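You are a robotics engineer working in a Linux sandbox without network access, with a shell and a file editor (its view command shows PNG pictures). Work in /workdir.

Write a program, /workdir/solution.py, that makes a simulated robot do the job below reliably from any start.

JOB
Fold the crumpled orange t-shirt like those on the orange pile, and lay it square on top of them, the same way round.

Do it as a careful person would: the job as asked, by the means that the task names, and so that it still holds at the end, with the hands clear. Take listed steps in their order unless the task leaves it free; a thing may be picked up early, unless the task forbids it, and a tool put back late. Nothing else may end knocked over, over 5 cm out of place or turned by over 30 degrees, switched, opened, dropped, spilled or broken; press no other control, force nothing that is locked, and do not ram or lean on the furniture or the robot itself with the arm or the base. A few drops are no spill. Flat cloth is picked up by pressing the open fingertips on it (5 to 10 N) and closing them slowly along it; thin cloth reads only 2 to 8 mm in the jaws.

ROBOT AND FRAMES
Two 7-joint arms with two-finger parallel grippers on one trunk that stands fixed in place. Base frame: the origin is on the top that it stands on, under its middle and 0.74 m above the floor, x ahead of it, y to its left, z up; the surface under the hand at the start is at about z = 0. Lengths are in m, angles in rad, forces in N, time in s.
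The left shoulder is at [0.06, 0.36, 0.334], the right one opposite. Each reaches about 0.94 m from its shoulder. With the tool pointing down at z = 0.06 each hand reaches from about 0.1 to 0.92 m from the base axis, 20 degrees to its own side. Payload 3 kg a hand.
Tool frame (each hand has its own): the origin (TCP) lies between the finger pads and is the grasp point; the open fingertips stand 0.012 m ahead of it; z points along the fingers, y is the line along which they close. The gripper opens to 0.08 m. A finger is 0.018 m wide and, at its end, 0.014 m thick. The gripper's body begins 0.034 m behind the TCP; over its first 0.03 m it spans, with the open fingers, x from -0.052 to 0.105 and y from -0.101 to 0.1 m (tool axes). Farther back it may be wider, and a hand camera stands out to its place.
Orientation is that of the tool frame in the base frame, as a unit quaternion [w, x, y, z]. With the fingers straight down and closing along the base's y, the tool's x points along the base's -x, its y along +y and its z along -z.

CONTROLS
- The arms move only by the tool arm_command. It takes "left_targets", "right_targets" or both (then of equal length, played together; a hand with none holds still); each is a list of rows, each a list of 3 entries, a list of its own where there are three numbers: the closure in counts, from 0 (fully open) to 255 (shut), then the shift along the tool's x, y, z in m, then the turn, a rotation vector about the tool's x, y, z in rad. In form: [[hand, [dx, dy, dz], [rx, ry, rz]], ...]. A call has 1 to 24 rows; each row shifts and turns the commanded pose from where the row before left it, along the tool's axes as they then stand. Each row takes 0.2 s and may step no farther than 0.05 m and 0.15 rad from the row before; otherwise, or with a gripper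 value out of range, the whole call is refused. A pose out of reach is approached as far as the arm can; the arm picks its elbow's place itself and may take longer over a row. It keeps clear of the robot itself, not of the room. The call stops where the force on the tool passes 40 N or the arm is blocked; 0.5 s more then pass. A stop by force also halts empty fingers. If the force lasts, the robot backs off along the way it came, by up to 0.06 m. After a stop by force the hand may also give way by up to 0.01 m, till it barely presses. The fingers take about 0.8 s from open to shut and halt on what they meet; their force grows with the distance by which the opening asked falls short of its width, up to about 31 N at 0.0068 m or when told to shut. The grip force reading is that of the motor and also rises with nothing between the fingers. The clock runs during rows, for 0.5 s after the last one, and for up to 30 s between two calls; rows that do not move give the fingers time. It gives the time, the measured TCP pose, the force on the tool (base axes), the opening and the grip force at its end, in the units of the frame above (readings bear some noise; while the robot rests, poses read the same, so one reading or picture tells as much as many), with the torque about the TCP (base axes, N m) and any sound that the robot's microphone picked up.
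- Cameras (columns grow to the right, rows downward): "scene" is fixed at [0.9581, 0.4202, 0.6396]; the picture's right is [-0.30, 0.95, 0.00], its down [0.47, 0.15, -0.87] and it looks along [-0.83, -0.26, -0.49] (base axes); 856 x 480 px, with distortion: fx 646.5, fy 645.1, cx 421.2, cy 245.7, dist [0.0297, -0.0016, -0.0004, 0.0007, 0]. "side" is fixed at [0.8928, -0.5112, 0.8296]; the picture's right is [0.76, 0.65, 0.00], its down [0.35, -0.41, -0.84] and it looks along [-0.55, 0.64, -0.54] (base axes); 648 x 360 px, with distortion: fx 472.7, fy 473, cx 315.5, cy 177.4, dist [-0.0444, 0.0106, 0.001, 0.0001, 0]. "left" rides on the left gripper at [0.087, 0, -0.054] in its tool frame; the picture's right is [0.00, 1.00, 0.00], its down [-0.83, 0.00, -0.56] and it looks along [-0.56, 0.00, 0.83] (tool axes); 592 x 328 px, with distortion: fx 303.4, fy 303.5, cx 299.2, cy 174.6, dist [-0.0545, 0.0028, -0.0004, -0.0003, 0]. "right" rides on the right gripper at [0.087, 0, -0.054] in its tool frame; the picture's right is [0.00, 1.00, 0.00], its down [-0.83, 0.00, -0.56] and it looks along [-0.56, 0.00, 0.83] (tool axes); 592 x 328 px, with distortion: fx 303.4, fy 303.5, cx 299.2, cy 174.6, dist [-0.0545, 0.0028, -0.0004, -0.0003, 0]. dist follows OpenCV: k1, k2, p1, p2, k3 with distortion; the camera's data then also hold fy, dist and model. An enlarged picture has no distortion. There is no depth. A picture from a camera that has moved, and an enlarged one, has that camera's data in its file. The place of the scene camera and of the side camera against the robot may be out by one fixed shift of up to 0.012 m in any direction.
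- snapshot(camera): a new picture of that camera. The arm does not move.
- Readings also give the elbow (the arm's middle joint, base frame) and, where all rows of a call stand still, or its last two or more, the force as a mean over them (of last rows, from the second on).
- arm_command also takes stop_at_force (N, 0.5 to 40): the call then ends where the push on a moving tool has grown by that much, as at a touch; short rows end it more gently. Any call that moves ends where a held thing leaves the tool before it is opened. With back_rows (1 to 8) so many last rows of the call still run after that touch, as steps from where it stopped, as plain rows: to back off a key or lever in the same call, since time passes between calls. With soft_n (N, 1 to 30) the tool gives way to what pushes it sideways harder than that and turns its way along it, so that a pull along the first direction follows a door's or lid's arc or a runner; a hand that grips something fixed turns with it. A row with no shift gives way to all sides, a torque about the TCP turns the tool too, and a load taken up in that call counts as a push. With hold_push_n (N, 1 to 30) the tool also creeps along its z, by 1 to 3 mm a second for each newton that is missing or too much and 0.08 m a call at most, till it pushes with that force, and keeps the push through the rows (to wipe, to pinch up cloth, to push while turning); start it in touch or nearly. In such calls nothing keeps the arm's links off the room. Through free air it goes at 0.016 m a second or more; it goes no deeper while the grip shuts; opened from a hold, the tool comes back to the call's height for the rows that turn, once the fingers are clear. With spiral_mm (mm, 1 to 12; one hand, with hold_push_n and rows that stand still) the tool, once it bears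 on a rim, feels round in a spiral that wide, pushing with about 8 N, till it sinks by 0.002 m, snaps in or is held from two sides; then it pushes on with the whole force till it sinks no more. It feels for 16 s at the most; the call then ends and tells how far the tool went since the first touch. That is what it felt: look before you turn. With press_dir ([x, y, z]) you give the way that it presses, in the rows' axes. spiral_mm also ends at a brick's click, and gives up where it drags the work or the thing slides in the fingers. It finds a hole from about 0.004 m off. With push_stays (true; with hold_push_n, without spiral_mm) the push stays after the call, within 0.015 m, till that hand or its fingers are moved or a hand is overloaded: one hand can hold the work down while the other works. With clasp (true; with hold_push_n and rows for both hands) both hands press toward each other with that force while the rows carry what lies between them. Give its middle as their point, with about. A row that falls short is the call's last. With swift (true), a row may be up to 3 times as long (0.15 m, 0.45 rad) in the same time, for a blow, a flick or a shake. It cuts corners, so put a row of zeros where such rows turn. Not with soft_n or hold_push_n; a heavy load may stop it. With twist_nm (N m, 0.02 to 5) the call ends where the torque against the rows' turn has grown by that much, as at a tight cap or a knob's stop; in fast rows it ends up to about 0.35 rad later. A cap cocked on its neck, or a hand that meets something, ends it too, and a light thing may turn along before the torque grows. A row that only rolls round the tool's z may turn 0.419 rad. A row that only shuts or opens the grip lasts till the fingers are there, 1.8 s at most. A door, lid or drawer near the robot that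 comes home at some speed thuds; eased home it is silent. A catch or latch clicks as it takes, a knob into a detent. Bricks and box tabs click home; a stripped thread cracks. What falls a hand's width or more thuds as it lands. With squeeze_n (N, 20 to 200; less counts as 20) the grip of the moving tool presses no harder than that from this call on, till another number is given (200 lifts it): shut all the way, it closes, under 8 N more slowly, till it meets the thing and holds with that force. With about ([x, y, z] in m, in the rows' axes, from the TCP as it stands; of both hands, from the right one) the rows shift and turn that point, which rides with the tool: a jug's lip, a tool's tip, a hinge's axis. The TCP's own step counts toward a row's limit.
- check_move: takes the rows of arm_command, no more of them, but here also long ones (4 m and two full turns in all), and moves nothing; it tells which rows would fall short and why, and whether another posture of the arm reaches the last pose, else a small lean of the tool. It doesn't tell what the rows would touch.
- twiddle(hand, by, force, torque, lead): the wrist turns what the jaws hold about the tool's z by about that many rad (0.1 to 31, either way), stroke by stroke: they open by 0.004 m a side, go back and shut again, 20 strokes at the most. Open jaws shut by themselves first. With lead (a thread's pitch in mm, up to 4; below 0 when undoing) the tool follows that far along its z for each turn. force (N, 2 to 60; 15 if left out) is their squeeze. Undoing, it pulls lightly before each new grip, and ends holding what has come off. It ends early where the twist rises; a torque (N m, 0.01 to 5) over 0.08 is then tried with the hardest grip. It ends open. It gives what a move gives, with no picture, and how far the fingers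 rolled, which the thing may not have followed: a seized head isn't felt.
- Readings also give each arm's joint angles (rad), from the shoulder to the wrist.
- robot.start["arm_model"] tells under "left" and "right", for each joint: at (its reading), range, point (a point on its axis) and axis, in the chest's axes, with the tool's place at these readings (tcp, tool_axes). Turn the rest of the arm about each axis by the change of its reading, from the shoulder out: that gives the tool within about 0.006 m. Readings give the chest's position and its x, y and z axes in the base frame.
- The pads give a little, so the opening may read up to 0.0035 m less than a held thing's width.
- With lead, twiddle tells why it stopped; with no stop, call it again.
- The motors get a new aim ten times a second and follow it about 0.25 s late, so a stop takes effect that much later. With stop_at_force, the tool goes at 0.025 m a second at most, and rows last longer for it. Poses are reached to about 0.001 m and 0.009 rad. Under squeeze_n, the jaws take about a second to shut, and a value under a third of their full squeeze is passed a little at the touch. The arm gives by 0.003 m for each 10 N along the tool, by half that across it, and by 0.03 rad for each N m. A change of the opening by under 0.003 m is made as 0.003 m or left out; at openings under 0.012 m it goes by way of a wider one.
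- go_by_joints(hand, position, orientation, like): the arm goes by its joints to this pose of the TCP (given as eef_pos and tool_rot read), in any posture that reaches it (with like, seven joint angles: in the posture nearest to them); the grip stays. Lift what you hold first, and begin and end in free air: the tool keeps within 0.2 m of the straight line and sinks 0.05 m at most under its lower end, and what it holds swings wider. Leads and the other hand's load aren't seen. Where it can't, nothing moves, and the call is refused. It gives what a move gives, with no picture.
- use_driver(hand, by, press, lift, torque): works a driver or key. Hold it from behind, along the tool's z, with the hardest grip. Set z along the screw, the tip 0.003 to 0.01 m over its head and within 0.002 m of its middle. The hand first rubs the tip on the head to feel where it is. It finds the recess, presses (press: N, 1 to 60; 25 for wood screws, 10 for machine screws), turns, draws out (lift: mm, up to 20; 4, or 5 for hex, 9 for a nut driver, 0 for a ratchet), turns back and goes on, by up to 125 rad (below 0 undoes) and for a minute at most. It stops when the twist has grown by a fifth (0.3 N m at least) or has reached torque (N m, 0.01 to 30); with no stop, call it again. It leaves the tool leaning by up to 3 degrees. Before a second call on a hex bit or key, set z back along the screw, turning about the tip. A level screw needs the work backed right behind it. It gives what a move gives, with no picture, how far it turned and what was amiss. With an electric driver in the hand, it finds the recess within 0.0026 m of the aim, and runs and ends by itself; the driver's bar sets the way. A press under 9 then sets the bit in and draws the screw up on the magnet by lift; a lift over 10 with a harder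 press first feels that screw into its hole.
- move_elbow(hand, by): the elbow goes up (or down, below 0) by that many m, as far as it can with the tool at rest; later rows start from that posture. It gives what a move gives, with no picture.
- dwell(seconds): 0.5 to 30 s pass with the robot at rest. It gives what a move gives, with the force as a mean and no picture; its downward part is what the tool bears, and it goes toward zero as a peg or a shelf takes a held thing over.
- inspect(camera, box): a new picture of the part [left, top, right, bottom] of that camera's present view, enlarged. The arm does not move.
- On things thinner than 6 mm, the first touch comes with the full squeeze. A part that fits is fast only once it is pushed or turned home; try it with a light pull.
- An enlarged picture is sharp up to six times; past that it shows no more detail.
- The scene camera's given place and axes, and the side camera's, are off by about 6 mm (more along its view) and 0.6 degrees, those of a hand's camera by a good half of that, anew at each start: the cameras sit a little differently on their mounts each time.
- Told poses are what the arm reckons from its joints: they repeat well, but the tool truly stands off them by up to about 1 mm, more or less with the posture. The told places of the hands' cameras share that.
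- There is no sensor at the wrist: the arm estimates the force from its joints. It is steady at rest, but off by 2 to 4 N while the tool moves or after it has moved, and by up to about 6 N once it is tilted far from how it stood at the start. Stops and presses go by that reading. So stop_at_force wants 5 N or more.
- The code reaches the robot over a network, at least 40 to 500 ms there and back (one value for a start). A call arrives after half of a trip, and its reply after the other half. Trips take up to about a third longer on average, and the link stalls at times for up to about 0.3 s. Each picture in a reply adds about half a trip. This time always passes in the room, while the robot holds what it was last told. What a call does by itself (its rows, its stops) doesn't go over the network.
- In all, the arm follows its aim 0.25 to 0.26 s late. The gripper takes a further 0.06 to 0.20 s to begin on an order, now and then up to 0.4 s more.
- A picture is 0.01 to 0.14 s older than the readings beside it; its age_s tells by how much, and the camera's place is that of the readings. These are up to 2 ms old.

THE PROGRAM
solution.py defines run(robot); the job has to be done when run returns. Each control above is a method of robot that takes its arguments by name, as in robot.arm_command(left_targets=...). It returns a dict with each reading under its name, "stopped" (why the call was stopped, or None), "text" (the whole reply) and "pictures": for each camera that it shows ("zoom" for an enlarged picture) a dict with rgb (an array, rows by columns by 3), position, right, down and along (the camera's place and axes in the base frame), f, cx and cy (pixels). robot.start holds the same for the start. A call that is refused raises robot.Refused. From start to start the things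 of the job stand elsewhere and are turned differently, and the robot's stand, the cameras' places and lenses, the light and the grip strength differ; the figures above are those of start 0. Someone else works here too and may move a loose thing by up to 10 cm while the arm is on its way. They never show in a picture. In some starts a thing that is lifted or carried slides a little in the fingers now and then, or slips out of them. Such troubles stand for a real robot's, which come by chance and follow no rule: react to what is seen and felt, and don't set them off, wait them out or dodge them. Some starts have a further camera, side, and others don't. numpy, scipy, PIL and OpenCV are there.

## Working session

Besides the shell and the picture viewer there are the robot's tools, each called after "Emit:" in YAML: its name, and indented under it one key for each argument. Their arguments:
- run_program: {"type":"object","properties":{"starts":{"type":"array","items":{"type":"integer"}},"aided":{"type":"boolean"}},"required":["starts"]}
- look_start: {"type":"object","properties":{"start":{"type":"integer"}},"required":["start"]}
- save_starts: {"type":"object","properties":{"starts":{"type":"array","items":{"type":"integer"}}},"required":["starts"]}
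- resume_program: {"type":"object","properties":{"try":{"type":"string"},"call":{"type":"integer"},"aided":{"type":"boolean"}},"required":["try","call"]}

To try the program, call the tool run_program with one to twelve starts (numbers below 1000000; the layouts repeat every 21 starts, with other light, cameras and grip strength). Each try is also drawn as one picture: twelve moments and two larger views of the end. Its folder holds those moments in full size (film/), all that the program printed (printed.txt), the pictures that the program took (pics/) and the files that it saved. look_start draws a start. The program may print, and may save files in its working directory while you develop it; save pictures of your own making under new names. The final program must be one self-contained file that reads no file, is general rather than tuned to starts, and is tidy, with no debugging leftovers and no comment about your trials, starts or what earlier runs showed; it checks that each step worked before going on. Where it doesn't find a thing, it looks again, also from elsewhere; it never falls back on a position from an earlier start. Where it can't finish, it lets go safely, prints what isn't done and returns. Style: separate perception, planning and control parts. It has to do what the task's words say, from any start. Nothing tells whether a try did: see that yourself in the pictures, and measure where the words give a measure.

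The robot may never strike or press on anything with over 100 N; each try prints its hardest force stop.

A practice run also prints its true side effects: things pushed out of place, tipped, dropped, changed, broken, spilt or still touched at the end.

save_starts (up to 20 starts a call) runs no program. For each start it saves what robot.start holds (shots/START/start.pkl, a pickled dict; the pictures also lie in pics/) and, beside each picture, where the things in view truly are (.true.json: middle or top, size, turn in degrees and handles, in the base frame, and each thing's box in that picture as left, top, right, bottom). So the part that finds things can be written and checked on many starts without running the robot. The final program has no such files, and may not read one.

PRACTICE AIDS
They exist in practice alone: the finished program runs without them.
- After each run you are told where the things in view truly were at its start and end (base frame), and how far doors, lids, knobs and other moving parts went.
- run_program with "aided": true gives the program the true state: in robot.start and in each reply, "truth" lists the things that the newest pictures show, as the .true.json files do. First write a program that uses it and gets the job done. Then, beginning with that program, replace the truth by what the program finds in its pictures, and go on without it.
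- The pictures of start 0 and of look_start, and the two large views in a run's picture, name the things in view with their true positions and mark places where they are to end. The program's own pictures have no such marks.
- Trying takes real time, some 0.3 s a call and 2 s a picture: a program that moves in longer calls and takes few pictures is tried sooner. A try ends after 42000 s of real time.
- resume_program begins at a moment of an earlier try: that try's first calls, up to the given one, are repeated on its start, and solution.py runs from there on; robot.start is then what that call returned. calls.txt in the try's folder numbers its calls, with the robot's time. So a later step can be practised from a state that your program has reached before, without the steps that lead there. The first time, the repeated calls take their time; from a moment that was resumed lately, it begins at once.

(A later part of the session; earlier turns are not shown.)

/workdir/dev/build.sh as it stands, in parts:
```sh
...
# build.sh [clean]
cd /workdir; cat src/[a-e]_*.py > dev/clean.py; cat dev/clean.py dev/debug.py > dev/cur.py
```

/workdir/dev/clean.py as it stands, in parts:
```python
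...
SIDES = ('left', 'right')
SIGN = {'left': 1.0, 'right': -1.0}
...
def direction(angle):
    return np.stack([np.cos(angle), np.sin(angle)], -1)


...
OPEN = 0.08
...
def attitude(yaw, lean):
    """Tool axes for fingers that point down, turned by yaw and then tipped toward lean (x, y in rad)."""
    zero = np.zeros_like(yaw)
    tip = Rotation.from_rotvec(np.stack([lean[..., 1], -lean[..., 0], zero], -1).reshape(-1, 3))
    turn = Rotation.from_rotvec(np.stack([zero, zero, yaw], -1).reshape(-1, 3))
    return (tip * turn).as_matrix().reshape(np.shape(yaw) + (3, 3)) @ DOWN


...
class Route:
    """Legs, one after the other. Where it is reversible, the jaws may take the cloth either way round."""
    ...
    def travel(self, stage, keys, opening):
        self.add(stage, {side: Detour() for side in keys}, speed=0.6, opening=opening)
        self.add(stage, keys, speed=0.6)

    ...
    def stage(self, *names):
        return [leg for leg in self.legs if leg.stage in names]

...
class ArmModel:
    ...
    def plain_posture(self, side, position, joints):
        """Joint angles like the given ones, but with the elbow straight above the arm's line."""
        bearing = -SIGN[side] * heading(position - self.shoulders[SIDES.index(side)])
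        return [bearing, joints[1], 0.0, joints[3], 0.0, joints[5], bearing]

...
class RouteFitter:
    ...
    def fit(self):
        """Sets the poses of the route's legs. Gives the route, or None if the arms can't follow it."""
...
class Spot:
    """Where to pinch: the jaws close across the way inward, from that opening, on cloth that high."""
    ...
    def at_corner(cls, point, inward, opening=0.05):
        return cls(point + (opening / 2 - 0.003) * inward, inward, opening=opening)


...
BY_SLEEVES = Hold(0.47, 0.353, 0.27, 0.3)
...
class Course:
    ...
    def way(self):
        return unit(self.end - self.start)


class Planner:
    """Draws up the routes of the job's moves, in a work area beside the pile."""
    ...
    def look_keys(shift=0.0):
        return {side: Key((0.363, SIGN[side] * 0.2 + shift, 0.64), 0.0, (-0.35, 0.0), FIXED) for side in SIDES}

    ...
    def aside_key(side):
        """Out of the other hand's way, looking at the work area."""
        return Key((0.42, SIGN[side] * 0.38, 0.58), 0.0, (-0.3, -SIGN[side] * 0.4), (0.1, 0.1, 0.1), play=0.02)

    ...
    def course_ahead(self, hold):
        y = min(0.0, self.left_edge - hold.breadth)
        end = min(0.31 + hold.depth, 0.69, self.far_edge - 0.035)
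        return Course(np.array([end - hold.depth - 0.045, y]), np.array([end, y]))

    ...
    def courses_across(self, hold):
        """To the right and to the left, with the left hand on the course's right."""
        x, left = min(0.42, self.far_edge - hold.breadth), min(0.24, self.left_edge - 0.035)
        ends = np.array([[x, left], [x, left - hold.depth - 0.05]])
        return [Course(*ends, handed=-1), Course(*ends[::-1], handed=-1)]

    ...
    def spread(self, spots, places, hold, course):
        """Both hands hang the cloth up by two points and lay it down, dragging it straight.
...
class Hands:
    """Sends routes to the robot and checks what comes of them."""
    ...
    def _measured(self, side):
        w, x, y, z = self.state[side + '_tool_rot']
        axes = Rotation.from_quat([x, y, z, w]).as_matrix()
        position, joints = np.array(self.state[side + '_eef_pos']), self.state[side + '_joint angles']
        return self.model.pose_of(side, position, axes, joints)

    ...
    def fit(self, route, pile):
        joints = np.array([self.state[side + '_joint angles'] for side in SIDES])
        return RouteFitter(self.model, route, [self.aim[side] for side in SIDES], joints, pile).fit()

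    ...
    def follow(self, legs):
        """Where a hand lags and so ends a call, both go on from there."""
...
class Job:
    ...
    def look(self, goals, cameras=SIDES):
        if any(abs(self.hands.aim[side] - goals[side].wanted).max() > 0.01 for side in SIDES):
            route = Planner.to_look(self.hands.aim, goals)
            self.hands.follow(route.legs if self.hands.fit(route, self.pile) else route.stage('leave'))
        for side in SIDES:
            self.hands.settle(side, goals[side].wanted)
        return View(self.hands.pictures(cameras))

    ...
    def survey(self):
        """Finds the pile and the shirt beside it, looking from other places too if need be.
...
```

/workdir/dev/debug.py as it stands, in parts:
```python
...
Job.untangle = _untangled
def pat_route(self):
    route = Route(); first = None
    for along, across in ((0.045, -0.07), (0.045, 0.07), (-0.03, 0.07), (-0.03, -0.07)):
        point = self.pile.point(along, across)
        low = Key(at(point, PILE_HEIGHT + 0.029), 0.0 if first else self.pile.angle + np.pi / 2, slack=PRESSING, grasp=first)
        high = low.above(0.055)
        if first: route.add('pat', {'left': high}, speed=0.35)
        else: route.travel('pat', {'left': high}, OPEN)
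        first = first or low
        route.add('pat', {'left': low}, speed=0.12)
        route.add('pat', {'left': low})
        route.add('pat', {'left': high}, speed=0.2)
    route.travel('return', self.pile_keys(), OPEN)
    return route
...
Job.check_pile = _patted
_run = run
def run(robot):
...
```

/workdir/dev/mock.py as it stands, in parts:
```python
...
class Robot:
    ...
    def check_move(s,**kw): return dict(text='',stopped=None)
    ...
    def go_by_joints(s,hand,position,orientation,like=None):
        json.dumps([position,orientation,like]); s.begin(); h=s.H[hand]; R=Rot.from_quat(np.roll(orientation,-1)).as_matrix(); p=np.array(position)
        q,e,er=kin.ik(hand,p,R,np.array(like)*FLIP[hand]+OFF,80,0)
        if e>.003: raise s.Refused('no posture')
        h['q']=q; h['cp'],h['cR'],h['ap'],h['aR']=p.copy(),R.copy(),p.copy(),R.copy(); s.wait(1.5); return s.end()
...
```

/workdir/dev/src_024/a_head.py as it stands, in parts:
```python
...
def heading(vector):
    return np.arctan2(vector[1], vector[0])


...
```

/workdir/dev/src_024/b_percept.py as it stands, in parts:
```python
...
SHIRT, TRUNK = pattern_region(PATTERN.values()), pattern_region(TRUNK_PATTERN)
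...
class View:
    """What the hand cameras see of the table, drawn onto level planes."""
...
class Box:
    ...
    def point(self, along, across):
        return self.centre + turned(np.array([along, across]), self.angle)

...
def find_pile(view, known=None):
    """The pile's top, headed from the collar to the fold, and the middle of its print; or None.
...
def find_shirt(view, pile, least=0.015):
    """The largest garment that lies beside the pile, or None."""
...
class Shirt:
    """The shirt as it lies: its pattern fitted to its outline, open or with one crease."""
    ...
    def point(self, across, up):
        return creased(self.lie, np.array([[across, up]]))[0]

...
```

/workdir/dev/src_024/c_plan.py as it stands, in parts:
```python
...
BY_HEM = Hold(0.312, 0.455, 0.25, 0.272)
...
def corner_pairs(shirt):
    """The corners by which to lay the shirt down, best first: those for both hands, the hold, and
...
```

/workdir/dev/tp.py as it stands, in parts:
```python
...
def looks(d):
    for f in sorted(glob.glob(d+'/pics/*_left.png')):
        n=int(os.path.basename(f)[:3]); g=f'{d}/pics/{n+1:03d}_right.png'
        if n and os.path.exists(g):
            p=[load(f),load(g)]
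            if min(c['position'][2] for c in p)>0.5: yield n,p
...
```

View /workdir/pics/o.png

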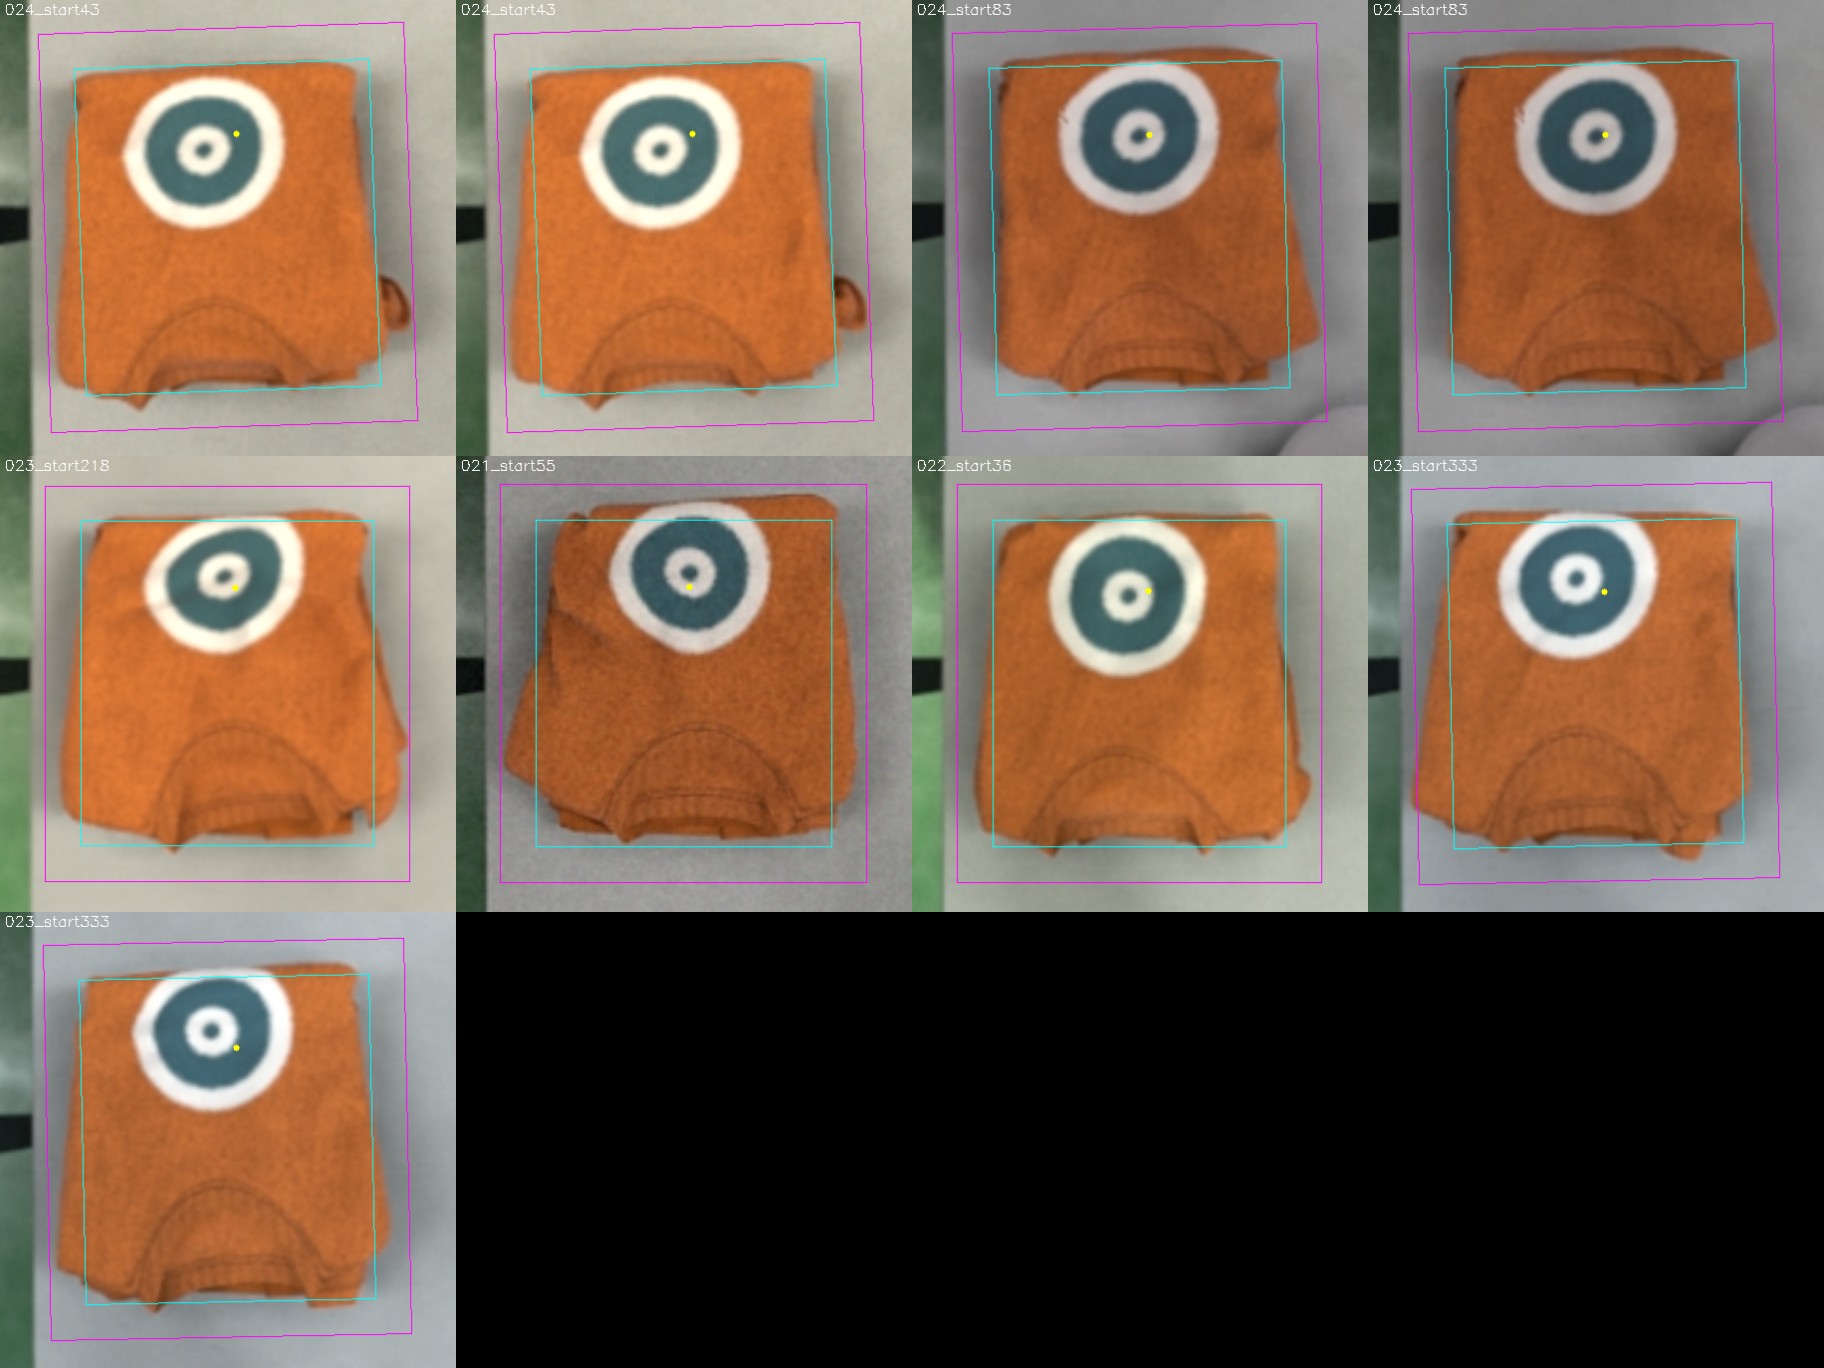

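```bash
cd /workdir; for d in runs/02[0124]_*; do echo "$d: $(grep -h 'tuck_sides strip' $d/log.txt | sed -E 's/.*\] (-?[0-9.]+) (\[[^]]*\]) out ([0-9.]+) widths (.*) cpu.*/\2 out \3 \4/' | tr '\n' ';')  uneven $(awk '/__init__/{l=$0} />> tuck_sides/{print l}' $d/log.txt | sed -E 's/.*area ([0-9.]+) .*misfit ([0-9.]+) uneven (-?[0-9]+).*/\1 \2 \3/' | tr '\n' ';') tucks $(grep -c 'tuck middle' $d/log.txt)"; done
```

```text
runs/020_start21:   uneven 0.82 1.3 12; tucks 2
runs/020_start22: [0.455, 0.192] out 0.011 [[97, 103], [99, 101], [93, 92], [95, 86], [91, 80]];  uneven 0.81 1.5 9; tucks 2
runs/020_start23:   uneven  tucks 0
runs/020_start24: [0.449, 0.193] out 0.019 [[100, 112], [101, 100], [96, 95], [89, 90], [87, 88]];  uneven 0.79 1.8 13; tucks 2
runs/020_start32:   uneven  tucks 0
runs/020_start41:   uneven 0.75 2.8 18; tucks 2
runs/021_start26: [0.45, 0.195] out 0.009 [[85, 84], [93, 96], [95, 98], [99, 98], [104, 97]];  uneven 0.82 4.7 23; tucks 2
runs/021_start27: [0.477, 0.198] out 0.010 [[96, 99], [97, 98], [97, 98], [97, 96], [99, 100]];  uneven 0.87 0.7 7; tucks 2
runs/021_start31: [0.463, 0.21] out 0.009 [[104, 99], [105, 108], [104, 107], [103, 103], [104, 102]];  uneven 0.87 0.5 10; tucks 2
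runs/021_start44: [0.469, 0.195] out 0.010 [[96, 99], [94, 95], [93, 96], [97, 94], [103, 98]];  uneven 0.87 0.3 6; tucks 2
runs/021_start55: [0.471, 0.196] out 0.013 [[99, 94], [99, 98], [94, 97], [95, 98], [101, 98]];  uneven 0.87 0.3 2; tucks 2
runs/021_start62: [0.477, 0.19] out 0.010 [[94, 99], [94, 95], [93, 92], [92, 91], [94, 93]];  uneven 0.91 0.2 3; tucks 2
runs/022_start25: [0.472, 0.187] out 0.009 [[97, 97], [94, 95], [90, 92], [91, 89], [93, 89]];  uneven 0.89 0.2 4; tucks 2
runs/022_start28: [0.468, 0.19] out 0.011 [[100, 101], [96, 96], [87, 94], [85, 90], [97, 88]];  uneven 0.88 0.3 5; tucks 2
runs/022_start30: [0.479, 0.189] out 0.010 [[95, 102], [93, 94], [89, 90], [91, 88], [95, 88]];  uneven 0.91 0.3 3; tucks 2
runs/022_start33: [0.472, 0.187] out 0.012 [[97, 103], [95, 97], [91, 91], [89, 86], [91, 83]];  uneven 0.88 0.2 3; tucks 2
runs/022_start36: [0.475, 0.187] out 0.008 [[99, 94], [95, 96], [89, 92], [91, 88], [91, 88]];  uneven 0.91 0.3 4; tucks 2
runs/022_start38: [0.473, 0.188] out 0.009 [[95, 99], [93, 96], [90, 93], [93, 88], [97, 86]];  uneven 0.89 0.2 2; tucks 2
runs/024_start42: [0.473, 0.189] out 0.012 [[96, 105], [94, 96], [89, 88], [93, 80], [95, 76]];  uneven 0.86 0.6 7; tucks 2
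runs/024_start43: [0.436, 0.193] out 0.020 [[96, 109], [94, 97], [95, 90], [97, 87], [97, 80]];  uneven 0.76 2.6 15; tucks 3
runs/024_start47: [0.477, 0.185] out 0.010 [[94, 98], [92, 92], [92, 92], [90, 88], [92, 87]];  uneven 0.89 0.4 5; tucks 2
runs/024_start53:   uneven  tucks 0
runs/024_start76: [0.472, 0.19] out 0.010 [[94, 97], [98, 98], [93, 93], [90, 91], [93, 87]];  uneven 0.88 0.4 7; tucks 2
runs/024_start83: [0.47, 0.191] out 0.009 [[99, 102], [95, 99], [89, 94], [94, 87], [95, 87]];  uneven 0.90 0.2 2; tucks 2
```

```bash
cd /workdir; python3 - <<'EOF'
s=open('dev/debug.py').read()
i=s.index('def pat_route'); j=s.index('_run = run')
open('dev/debug.py','w').write(s[:i]+s[j:])
EOF
cat > dev/x4.py <<'EOF'
import sys; sys.path.insert(0,'/workdir/dev')
from tp import *
exec(open('/workdir/src/c_plan.py').read())
for d,ns in (('runs/024_start53',None),('runs/024_start47',None),('runs/024_start76',None)):
    pile=None
    for n,pics in looks(d):
        v=View(pics); r=find_pile(v); pile=r[0] if r else pile
        g=find_shirt(v,pile)
        if g and g.area>.45*SHIRT.area:
            S=Shirt(g,False)
            for c,h,handed in corner_pairs(S)[:1]:
                if h is BY_HEM and handed<0: print(d,n,{k:(v.point.round(3).tolist(),round(float(heading(v.inward)),2)) for k,v in c.items()})
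EOF
python3 dev/x4.py; python3 dev/f3.py "[(.32,.33),(.32,.38),(.37,.38),(.32,.48),(.27,.53)]" | grep across
```

```text
runs/024_start53 109 {'left': ([0.322, 0.082], -0.72), 'right': ([0.326, -0.246], 0.88)}
runs/024_start53 137 {'left': ([0.318, 0.014], -0.49), 'right': ([0.338, -0.306], 1.04)}
runs/024_start47 99 {'left': ([0.316, 0.154], -0.86), 'right': ([0.35, -0.186], 0.97)}
runs/024_start47 136 {'left': ([0.606, 0.286], -1.96), 'right': ([0.356, 0.128], -0.33)}
0.32 0.33 hem near across [0.42 0.17] [ 0.42 -0.34] ok   cost 28.5 [0.5, 0.0, 0.3, 0.0, 0.4, 0.0, 0.0, 1.9] leg 8.0/15 cpu 2.9
0.32 0.33 hem near across [0.42 0.17] then ahead ok   cost 18.7 [0.8, 0.0, 0.6, 0.0, 0.0, 0.0, 0.0, 0.0] leg 4.3/15 cpu 2.8
0.32 0.33 hem near across [ 0.42 -0.34] [0.42 0.17] ok   cost 6.2 [0.5, 0.1, 0.0, 0.0, 0.0, 0.0, 0.2, 0.1] leg 4.3/15 cpu 3.3
0.32 0.33 hem near across [ 0.42 -0.34] then ahead ok   cost 4.8 [0.3, 0.0, 0.3, 0.0, 0.0, 0.0, 0.0, 0.1] leg 1.5/15 cpu 1.1
0.32 0.38 hem near across [0.42 0.22] [ 0.42 -0.29] ok   cost 3.3 [0.0, 0.1, 0.2, 0.0, 0.0, 0.0, 0.0, 0.0] leg 10.0/15 cpu 1.4
0.32 0.38 hem near across [0.42 0.22] then ahead ok   cost 10.2 [0.6, 0.2, 0.2, 0.0, 0.0, 0.0, 0.0, 0.0] leg 4.3/15 cpu 3.3
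0.32 0.38 hem near across [ 0.42 -0.29] [0.42 0.22] ok   cost 3.7 [0.2, 0.0, 0.0, 0.0, 0.0, 0.0, 0.1, 0.0] leg 4.7/15 cpu 0.7
0.32 0.38 hem near across [ 0.42 -0.29] then ahead ok   cost 5.5 [0.2, 0.0, 0.3, 0.0, 0.0, 0.0, 0.0, 0.3] leg 4.7/15 cpu 0.9
0.37 0.38 hem near across [0.42 0.22] [ 0.42 -0.29] ok   cost 3.4 [0.0, 0.0, 0.2, 0.0, 0.0, 0.0, 0.0, 0.0] leg 13.2/15 cpu 1.5
0.37 0.38 hem near across [0.42 0.22] then ahead ok   cost 11.0 [0.8, 0.2, 0.5, 0.0, 0.0, 0.0, 0.0, 0.0] leg 4.3/15 cpu 2.5
0.37 0.38 hem near across [ 0.42 -0.29] [0.42 0.22] ok   cost 3.6 [0.7, 0.0, 0.0, 0.0, 0.0, 0.0, 0.1, 0.0] leg 4.7/15 cpu 0.5
0.37 0.38 hem near across [ 0.42 -0.29] then ahead ok   cost 4.5 [0.3, 0.0, 0.2, 0.0, 0.0, 0.0, 0.0, 0.2] leg 3.0/15 cpu 1.0
0.32 0.48 hem near across [0.42 0.24] [ 0.42 -0.26] ok   cost 1.8 [0.2, 0.2, 0.1, 0.0, 0.0, 0.0, 0.0, 0.0] leg 4.3/15 cpu 1.1
0.32 0.48 hem near across [0.42 0.24] then ahead ok   cost 7.2 [0.4, 0.0, 0.2, 0.0, 0.0, 0.0, 0.0, 0.0] leg 3.0/15 cpu 3.0
0.32 0.48 hem near across [ 0.42 -0.26] [0.42 0.24] ok   cost 1.5 [0.1, 0.1, 0.1, 0.0, 0.0, 0.0, 0.0, 0.0] leg 4.7/15 cpu 1.1
0.32 0.48 hem near across [ 0.42 -0.26] then ahead ok   cost 4.9 [0.3, 0.0, 0.0, 0.0, 0.0, 0.0, 0.0, 0.0] leg 4.3/15 cpu 0.6
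0.27 0.53 hem near across [0.39 0.24] [ 0.39 -0.26] ok   cost 3.7 [0.3, 0.0, 0.1, 0.0, 0.0, 0.0, 0.0, 0.3] leg 4.3/15 cpu 0.9
0.27 0.53 hem near across [0.39 0.24] then ahead ok   cost 12.1 [1.0, 0.0, 0.3, 0.0, 0.0, 0.0, 0.0, 0.0] leg 3.0/15 cpu 3.4
0.27 0.53 hem near across [ 0.39 -0.26] [0.39 0.24] ok   cost 3.9 [0.2, 0.0, 0.2, 0.0, 0.0, 0.0, 0.0, 0.0] leg 4.3/15 cpu 1.1
0.27 0.53 hem near across [ 0.39 -0.26] then ahead ok   cost 8.1 [0.6, 0.0, 0.1, 0.0, 0.0, 0.0, 0.0, 0.0] leg 4.3/15 cpu 2.4
```

```bash
cd /workdir; cat > dev/probe10.py <<'EOF'


# ---- probe
import time as _time
def _r(v, n=3): return np.round(np.asarray(v, float), n).tolist()
def show(h, label):
    s = h.state
    print('   ', label, 't=%.1f' % s['clock'], *['%s p=%s q=%s el=%s' % (k[0], _r(s[k + '_eef_pos']), _r(s[k + '_joint angles'], 2), _r(s[k + '_elbow'], 2)) for k in SIDES])
_send = Hands._send
def _sent(self, rows, **o):
    ok = _send(self, rows, **o)
    if not ok:
        show(self, 'SHORT'); print('      TEXT', [l for l in self.state['text'].split('\n') if ':' not in l[:22] or 'short' in l or 'row' in l][:4])
    return ok
Hands._send = _sent
def ask(robot, h, side, world):
    pose = h.aim[side]; axes = attitude(pose[3], pose[4:])
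    try: print('      check', side, world, robot.check_move(**{side + '_targets': [[0, (axes.T @ np.array(world)).tolist(), [0, 0, 0]]]})['text'][:420].replace('\n', ' | '))
    except Exception as e: print('      check failed', e)
def escape(job, robot, way):
    h = job.hands; goals = Planner.look_keys()
    for side in SIDES:
        for w in ([0, 0, .1], [.1, 0, 0], [0, SIGN[side] * .15, 0]): ask(robot, h, side, w)
    order = sorted(SIDES, key=lambda s: -SIGN[s] * h.aim[s][1])
    for side in (order if way != 2 else order[::-1]) * 2:
        if abs(h.aim[side] - goals[side].wanted).max() < .01: continue
        if way == 1:
            try:
                route = Route(); route.travel('return', {side: Planner.aside_key(side) if side == order[0] else goals[side]}, OPEN)
                if h.fit(route, job.pile): h.follow(route.legs)
                else: print('      no fit')
            except Mishap as m: print('      alone:', m)
            show(h, 'alone ' + side)
        else:
            pose = goals[side].wanted
            x, y, z, w = Rotation.from_matrix(attitude(pose[3], pose[4:])).as_quat().tolist()
            try:
                h.state = robot.go_by_joints(hand=side, position=pose[:3].tolist(), orientation=[w, x, y, z], like=h.model.plain_posture(side, pose[:3], h.state[side + '_joint angles']))
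                h.aim[side] = h._measured(side); show(h, 'joints ' + side + ' ' + str(h.state['stopped']))
            except robot.Refused as e: print('      refused', side, str(e)[:300])
def run(robot):
    job = Job(robot); job.survey(); h, P = job.hands, job.planner
    print('pile', job.pile.centre)
    def sp(p, a): s = Spot.at_corner(np.array(p), direction(a)); s.height = .06; return s
    y = P.course_ahead(BY_SLEEVES).end[1]
    sets = [{'left': sp([.318, .014], -.49), 'right': sp([.338, -.306], 1.04)}, {'left': sp([.322, y + .165], -.72), 'right': sp([.326, y - .165], .88)}]
    ways = iter([0, 1, 2] * 9)
    def play(label, spots, course):
        route = P.spread(spots, h.places, BY_HEM, course)
        if not h.fit(route, job.pile): print(label, 'no fit'); return
        print(label, _r([course.start, course.end], 2), 'cost %.1f' % route.cost)
        try:
            for st in (('reach',), ('lift',), ('stretch',), ('lay',), ('leave', 'return')):
                h.follow(route.stage(*st)); show(h, st[0])
        except Mishap as m:
            print('   MISHAP', st, m)
            try: job.look(Planner.look_keys(), [])
            except Mishap as m:
                print('   STUCK', m); escape(job, robot, next(ways))
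        try: job.look(Planner.look_keys(), [])
        except Mishap as m: print('   STILL STUCK'); raise SystemExit
    try:
        for k, spots in enumerate(sets if job.pile.centre[1] < .35 else sets[1:]):
            for c in P.courses_across(BY_HEM)[::-1]:
                play('across', spots, c)
                if k == 0:
                    w = c.way[1]; x, y = c.end
                    play('then ahead', {'left': sp([x - w * .17, y], -.78 if w > 0 else 2.36), 'right': sp([x + w * .17, y], -2.36 if w > 0 else .78)}, P.course_ahead(BY_HEM))
        if job.pile.centre[1] < .35:
            for _ in range(2): play('across again', sets[0], P.courses_across(BY_HEM)[0])
    except SystemExit: pass
EOF
cat dev/clean.py dev/probe10.py > solution.py; diff <(cat src/[a-e]_*.py) dev/clean.py && echo same; python3 -c "import ast;ast.parse(open('solution.py').read())"
```

```text
same
```

Emit:
run_program:
  starts: [53,10,5]
  aided: true

```text
start 53: the program ran to its end; ended at 220 s after 80 calls; force stops 0; side effects: none; picture: runs/025_start53/film.png
truly, at the start (base frame, m): orange t-shirt middle [0.315, -0.112, 0.032], its own corners (two of the hem, then the upper outer ends) [[0.284, -0.058, 0.002], [0.311, -0.129, 0.001], [0.275, -0.217, 0.007], [0.241, -0.128, 0.013]], the middle of its top edge [0.271, -0.225, 0.004], 19% lying open; folded orange t-shirt middle [0.319, 0.328, 0.031], turned 91.0 degrees; folded orange t-shirt middle [0.321, 0.336, 0.01], turned 89.0 degrees
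truly, at the end (base frame, m): orange t-shirt middle [0.315, -0.112, 0.032], its own corners (two of the hem, then the upper outer ends) [[0.284, -0.058, 0.002], [0.311, -0.129, 0.001], [0.275, -0.217, 0.007], [0.241, -0.128, 0.013]], the middle of its top edge [0.271, -0.225, 0.004], 19% lying open
 -1.24, 1.6, -0.98] el=[0.23, 0.08, 0.34] r p=[0.42, -0.38, 0.58] q=[-0.43, -0.32, 0.13, 1.75, 0.37, 2.1, -0.19] el=[0.04, -0.34, 0.66]
    alone right t=214.4 l p=[0.265, -0.339, 0.059] q=[0.79, 1.46, 1.2, 0.93, -1.24, 1.6, -0.98] el=[0.23, 0.08, 0.34] r p=[0.42, -0.38, 0.58] q=[-0.43, -0.32, 0.13, 1.75, 0.37, 2.1, -0.19] el=[0.04, -0.34, 0.66]
    SHORT t=215.5 l p=[0.265, -0.339, 0.059] q=[0.79, 1.46, 1.2, 0.93, -1.24, 1.6, -0.98] el=[0.23, 0.08, 0.34] r p=[0.42, -0.38, 0.58] q=[-0.43, -0.32, 0.13, 1.75, 0.37, 2.1, -0.19] el=[0.04, -0.34, 0.66]
      TEXT ['left hand out of reach, approached as far as the arm can: row 1 (row 1: the arm would meet the other arm; short by 0.065 m and 0.332 rad)', "left joints allow a turn about the tool's z of: [2.618, -0.873]"]
      alone: a hand fell short
    alone left t=215.5 l p=[0.265, -0.339, 0.059] q=[0.79, 1.46, 1.2, 0.93, -1.24, 1.6, -0.98] el=[0.23, 0.08, 0.34] r p=[0.42, -0.38, 0.58] q=[-0.43, -0.32, 0.13, 1.75, 0.37, 2.1, -0.19] el=[0.04, -0.34, 0.66]
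    SHORT t=217.4 l p=[0.265, -0.339, 0.059] q=[0.79, 1.46, 1.2, 0.93, -1.24, 1.6, -0.98] el=[0.23, 0.08, 0.34] r p=[0.42, -0.38, 0.58] q=[-0.43, -0.32, 0.13, 1.75, 0.37, 2.1, -0.19] el=[0.04, -0.34, 0.66]
      TEXT ['left hand out of reach, approached as far as the arm can: row 2 (row 2: the arm would meet the other arm; short by 0.04 m and 0.0 rad)', "left joints allow a turn about the tool's z of: [2.618, -0.873]", "right joints allow a turn about the tool's z of: [0.0, -3.665]"]
    SHORT t=218.4 l p=[0.265, -0.339, 0.059] q=[0.79, 1.46, 1.2, 0.93, -1.24, 1.6, -0.98] el=[0.23, 0.08, 0.34] r p=[0.42, -0.38, 0.58] q=[-0.43, -0.32, 0.12, 1.76, 0.37, 2.1, -0.19] el=[0.04, -0.34, 0.66]
      TEXT ['left hand out of reach, approached as far as the arm can: row 1 (row 1: the arm would meet the other arm; short by 0.04 m and 0.0 rad)', "left joints allow a turn about the tool's z of: [2.618, -0.873]", "right joints allow a turn about the tool's z of: [0.0, -3.665]"]
    SHORT t=219.4 l p=[0.265, -0.339, 0.059] q=[0.79, 1.46, 1.2, 0.93, -1.24, 1.6, -0.98] el=[0.23, 0.08, 0.34] r p=[0.42, -0.38, 0.58] q=[-0.43, -0.32, 0.12, 1.76, 0.37, 2.1, -0.19] el=[0.04, -0.34, 0.66]
      TEXT ['left hand out of reach, approached as far as the arm can: row 1 (row 1: the arm would meet the other arm; short by 0.13 m and 0.262 rad)', "left joints allow a turn about the tool's z of: [2.618, -0.873]", "right joints allow a turn about the tool's z of: [0.0, -3.665]"]
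   STILL STUCK

start 10: the program ran to its end; ended at 82 s after 27 calls; force stops 0; side effects: none; picture: runs/025_start10/film.png
truly, at the start (base frame, m): orange t-shirt middle [0.301, 0.055, 0.032], its own corners (two of the hem, then the upper outer ends) [[0.254, 0.095, 0.002], [0.304, 0.037, 0.001], [0.3, -0.058, 0.007], [0.238, 0.013, 0.013]], the middle of its top edge [0.3, -0.067, 0.004], 19% lying open; folded orange t-shirt middle [0.319, 0.378, 0.031], turned 91.0 degrees; folded orange t-shirt middle [0.321, 0.386, 0.01], turned 89.0 degrees
truly, at the end (base frame, m): orange t-shirt middle [0.301, 0.055, 0.032], its own corners (two of the hem, then the upper outer ends) [[0.254, 0.095, 0.002], [0.304, 0.037, 0.001], [0.3, -0.058, 0.007], [0.238, 0.013, 0.013]], the middle of its top edge [0.299, -0.067, 0.003], 19% lying open
62, 0.13, 0.97, -1.65] el=[0.33, 0.26, 0.49] r p=[0.654, -0.156, 0.023] q=[0.25, 0.83, 0.07, 1.62, 0.04, 0.97, -1.69] el=[0.34, -0.28, 0.49]
    leave t=37.9 l p=[0.362, 0.2, 0.639] q=[0.42, -0.3, -0.03, 1.55, 0.16, 2.21, 0.47] el=[0.05, 0.37, 0.66] r p=[0.363, -0.2, 0.639] q=[0.23, -0.3, 0.12, 1.54, 0.18, 2.22, 0.42] el=[0.04, -0.35, 0.66]
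across [[0.42, 0.22], [0.42, -0.28]] cost 2.6
    reach t=41.2 l p=[0.338, 0.135, 0.081] q=[0.55, 0.07, 0.11, 2.87, -0.1, 0.17, -0.01] el=[0.14, 0.3, 0.64] r p=[0.34, -0.164, 0.081] q=[0.4, 0.04, 0.2, 2.9, -0.03, 0.19, -0.23] el=[0.14, -0.31, 0.65]
    lift t=43.9 l p=[0.284, 0.1, 0.524] q=[0.48, -0.69, 0.25, 2.19, 0.16, 1.61, 0.63] el=[-0.07, 0.41, 0.63] r p=[0.556, 0.1, 0.524] q=[0.56, 0.44, 0.3, 1.0, -0.17, 1.65, -2.3] el=[0.22, -0.23, 0.59]
    stretch t=44.6 l p=[0.264, 0.101, 0.524] q=[0.49, -0.74, 0.26, 2.22, 0.18, 1.63, 0.65] el=[-0.08, 0.41, 0.62] r p=[0.577, 0.1, 0.524] q=[0.57, 0.53, 0.3, 0.85, -0.19, 1.7, -2.32] el=[0.24, -0.22, 0.57]
    lay t=48.9 l p=[0.263, -0.285, 0.022] q=[0.81, 1.02, 0.53, 1.44, -0.29, 0.98, 1.64] el=[0.24, 0.11, 0.44] r p=[0.577, -0.285, 0.024] q=[-0.1, 0.57, 0.18, 2.18, 0.47, 0.58, -3.09] el=[0.3, -0.37, 0.56]
    leave t=52.2 l p=[0.363, 0.201, 0.639] q=[0.2, -0.31, 0.13, 1.55, 0.19, 2.22, 0.41] el=[0.04, 0.35, 0.66] r p=[0.363, -0.2, 0.639] q=[-0.14, -0.33, 0.38, 1.54, 0.24, 2.24, 0.32] el=[0.03, -0.33, 0.66]
then ahead [[0.15, 0.0], [0.65, 0.0]] cost 10.3
    reach t=64.4 l p=[0.574, -0.27, 0.081] q=[0.69, 1.25, 0.44, 0.8, -0.47, 1.07, -2.93] el=[0.29, 0.13, 0.36] r p=[0.265, -0.268, 0.081] q=[1.62, -0.44, -1.45, 2.97, -0.73, 0.79, -2.66] el=[0.15, -0.48, 0.62]
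    lift t=67.9 l p=[0.32, 0.136, 0.524] q=[0.2, -0.71, 0.32, 2.19, 0.24, 1.63, -1.22] el=[-0.09, 0.36, 0.63] r p=[0.319, -0.136, 0.525] q=[1.71, -0.87, -0.58, 2.15, -0.44, 1.75, -3.15] el=[0.13, -0.55, 0.59]
    stretch t=69.4 l p=[0.32, 0.157, 0.525] q=[0.2, -0.74, 0.28, 2.21, 0.22, 1.64, -1.25] el=[-0.1, 0.37, 0.62] r p=[0.32, -0.155, 0.525] q=[1.68, -0.91, -0.57, 2.17, -0.45, 1.78, -3.16] el=[0.13, -0.56, 0.58]
    lay t=73.9 l p=[0.654, 0.156, 0.022] q=[-0.02, 0.88, 0.39, 1.62, -0.26, 0.98, -1.57] el=[0.35, 0.34, 0.48] r p=[0.652, -0.155, 0.022] q=[2.57, -1.19, -2.09, 1.79, -1.36, 1.06, -3.36] el=[0.36, -0.47, 0.41]
    leave t=78.1 l p=[0.363, 0.2, 0.64] q=[-0.21, -0.34, 0.43, 1.54, 0.25, 2.25, 0.3] el=[0.03, 0.32, 0.66] r p=[0.363, -0.199, 0.639] q=[1.18, -0.38, -0.56, 1.55, 0.02, 2.19, 0.69] el=[0.08, -0.43, 0.65]

start 5: the program ran to its end; ended at 81 s after 27 calls; force stops 0; side effects: none; picture: runs/025_start5/film.png
truly, at the start (base frame, m): orange t-shirt middle [0.305, 0.063, 0.032], its own corners (two of the hem, then the upper outer ends) [[0.254, 0.099, 0.002], [0.309, 0.047, 0.001], [0.314, -0.049, 0.007], [0.246, 0.017, 0.013]], the middle of its top edge [0.315, -0.058, 0.004], 19% lying open; folded orange t-shirt middle [0.319, 0.478, 0.031], turned 91.0 degrees; folded orange t-shirt middle [0.321, 0.486, 0.01], turned 89.0 degrees
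truly, at the end (base frame, m): orange t-shirt middle [0.305, 0.064, 0.032], its own corners (two of the hem, then the upper outer ends) [[0.254, 0.099, 0.002], [0.309, 0.047, 0.001], [0.315, -0.049, 0.007], [0.245, 0.017, 0.013]], the middle of its top edge [0.314, -0.058, 0.003], 19% lying open
59, 0.06, 0.98, -1.69] el=[0.34, 0.28, 0.48] r p=[0.663, -0.156, 0.022] q=[0.2, 0.86, 0.13, 1.58, -0.01, 0.98, -1.66] el=[0.34, -0.29, 0.48]
    leave t=39.2 l p=[0.363, 0.2, 0.64] q=[0.27, -0.3, 0.08, 1.54, 0.18, 2.22, 0.44] el=[0.04, 0.36, 0.66] r p=[0.364, -0.2, 0.64] q=[0.16, -0.3, 0.16, 1.54, 0.2, 2.22, 0.41] el=[0.04, -0.35, 0.66]
across [[0.42, 0.24], [0.42, -0.26]] cost 1.1
    reach t=44.5 l p=[0.338, 0.152, 0.081] q=[1.03, 0.05, -0.37, 2.84, 0.06, 0.31, -3.22] el=[0.13, 0.3, 0.64] r p=[0.341, -0.148, 0.081] q=[0.32, 0.06, 0.3, 2.88, -0.08, 0.19, -0.17] el=[0.14, -0.31, 0.64]
    lift t=47.3 l p=[0.284, 0.101, 0.525] q=[0.93, -0.66, -0.04, 2.2, -0.04, 1.59, -2.22] el=[-0.01, 0.47, 0.63] r p=[0.557, 0.099, 0.525] q=[0.49, 0.46, 0.41, 0.98, -0.19, 1.67, -2.31] el=[0.23, -0.23, 0.58]
    stretch t=48.2 l p=[0.264, 0.1, 0.525] q=[0.94, -0.7, -0.02, 2.22, -0.02, 1.6, -2.2] el=[-0.02, 0.47, 0.63] r p=[0.577, 0.099, 0.525] q=[0.52, 0.56, 0.39, 0.82, -0.22, 1.73, -2.33] el=[0.25, -0.22, 0.56]
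    lay t=52.6 l p=[0.264, -0.264, 0.02] q=[1.18, 0.86, 0.1, 1.58, -0.14, 0.88, -1.37] el=[0.16, 0.09, 0.48] r p=[0.576, -0.267, 0.022] q=[-0.14, 0.57, 0.26, 2.21, 0.34, 0.47, -2.95] el=[0.3, -0.37, 0.56]
    leave t=56.7 l p=[0.363, 0.2, 0.641] q=[0.2, -0.3, 0.13, 1.54, 0.18, 2.22, 0.42] el=[0.04, 0.35, 0.66] r p=[0.363, -0.2, 0.639] q=[-0.28, -0.35, 0.48, 1.54, 0.27, 2.25, 0.28] el=[0.03, -0.31, 0.66]
then ahead [[0.16, 0.0], [0.66, 0.0]] cost 8.2
    reach t=66.8 l p=[0.575, -0.248, 0.079] q=[0.64, 1.17, 0.43, 0.95, -0.45, 1.03, -2.9] el=[0.3, 0.14, 0.39] r p=[0.265, -0.25, 0.081] q=[0.63, -0.05, -0.08, 2.92, -0.19, 0.74, -0.09] el=[0.12, -0.33, 0.65]
    lift t=69.5 l p=[0.32, 0.136, 0.524] q=[0.14, -0.72, 0.37, 2.18, 0.24, 1.64, -1.14] el=[-0.09, 0.35, 0.62] r p=[0.32, -0.136, 0.525] q=[0.9, -0.66, -0.13, 2.18, -0.08, 1.61, -0.81] el=[-0.01, -0.47, 0.63]
    stretch t=70.4 l p=[0.32, 0.156, 0.525] q=[0.14, -0.74, 0.33, 2.2, 0.22, 1.66, -1.18] el=[-0.1, 0.36, 0.62] r p=[0.32, -0.156, 0.525] q=[0.89, -0.7, -0.14, 2.21, -0.09, 1.62, -0.83] el=[-0.02, -0.48, 0.63]
    lay t=74.9 l p=[0.662, 0.158, 0.022] q=[-0.02, 0.9, 0.39, 1.57, -0.27, 1.0, -1.53] el=[0.36, 0.34, 0.47] r p=[0.663, -0.156, 0.022] q=[0.52, 0.88, -0.26, 1.56, 0.34, 1.02, -1.9] el=[0.32, -0.23, 0.48]
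    leave t=78.4 l p=[0.364, 0.199, 0.64] q=[-0.18, -0.33, 0.41, 1.53, 0.25, 2.25, 0.32] el=[0.04, 0.32, 0.66] r p=[0.364, -0.2, 0.64] q=[0.75, -0.31, -0.27, 1.54, 0.1, 2.21, 0.56] el=[0.06, -0.39, 0.66]
```

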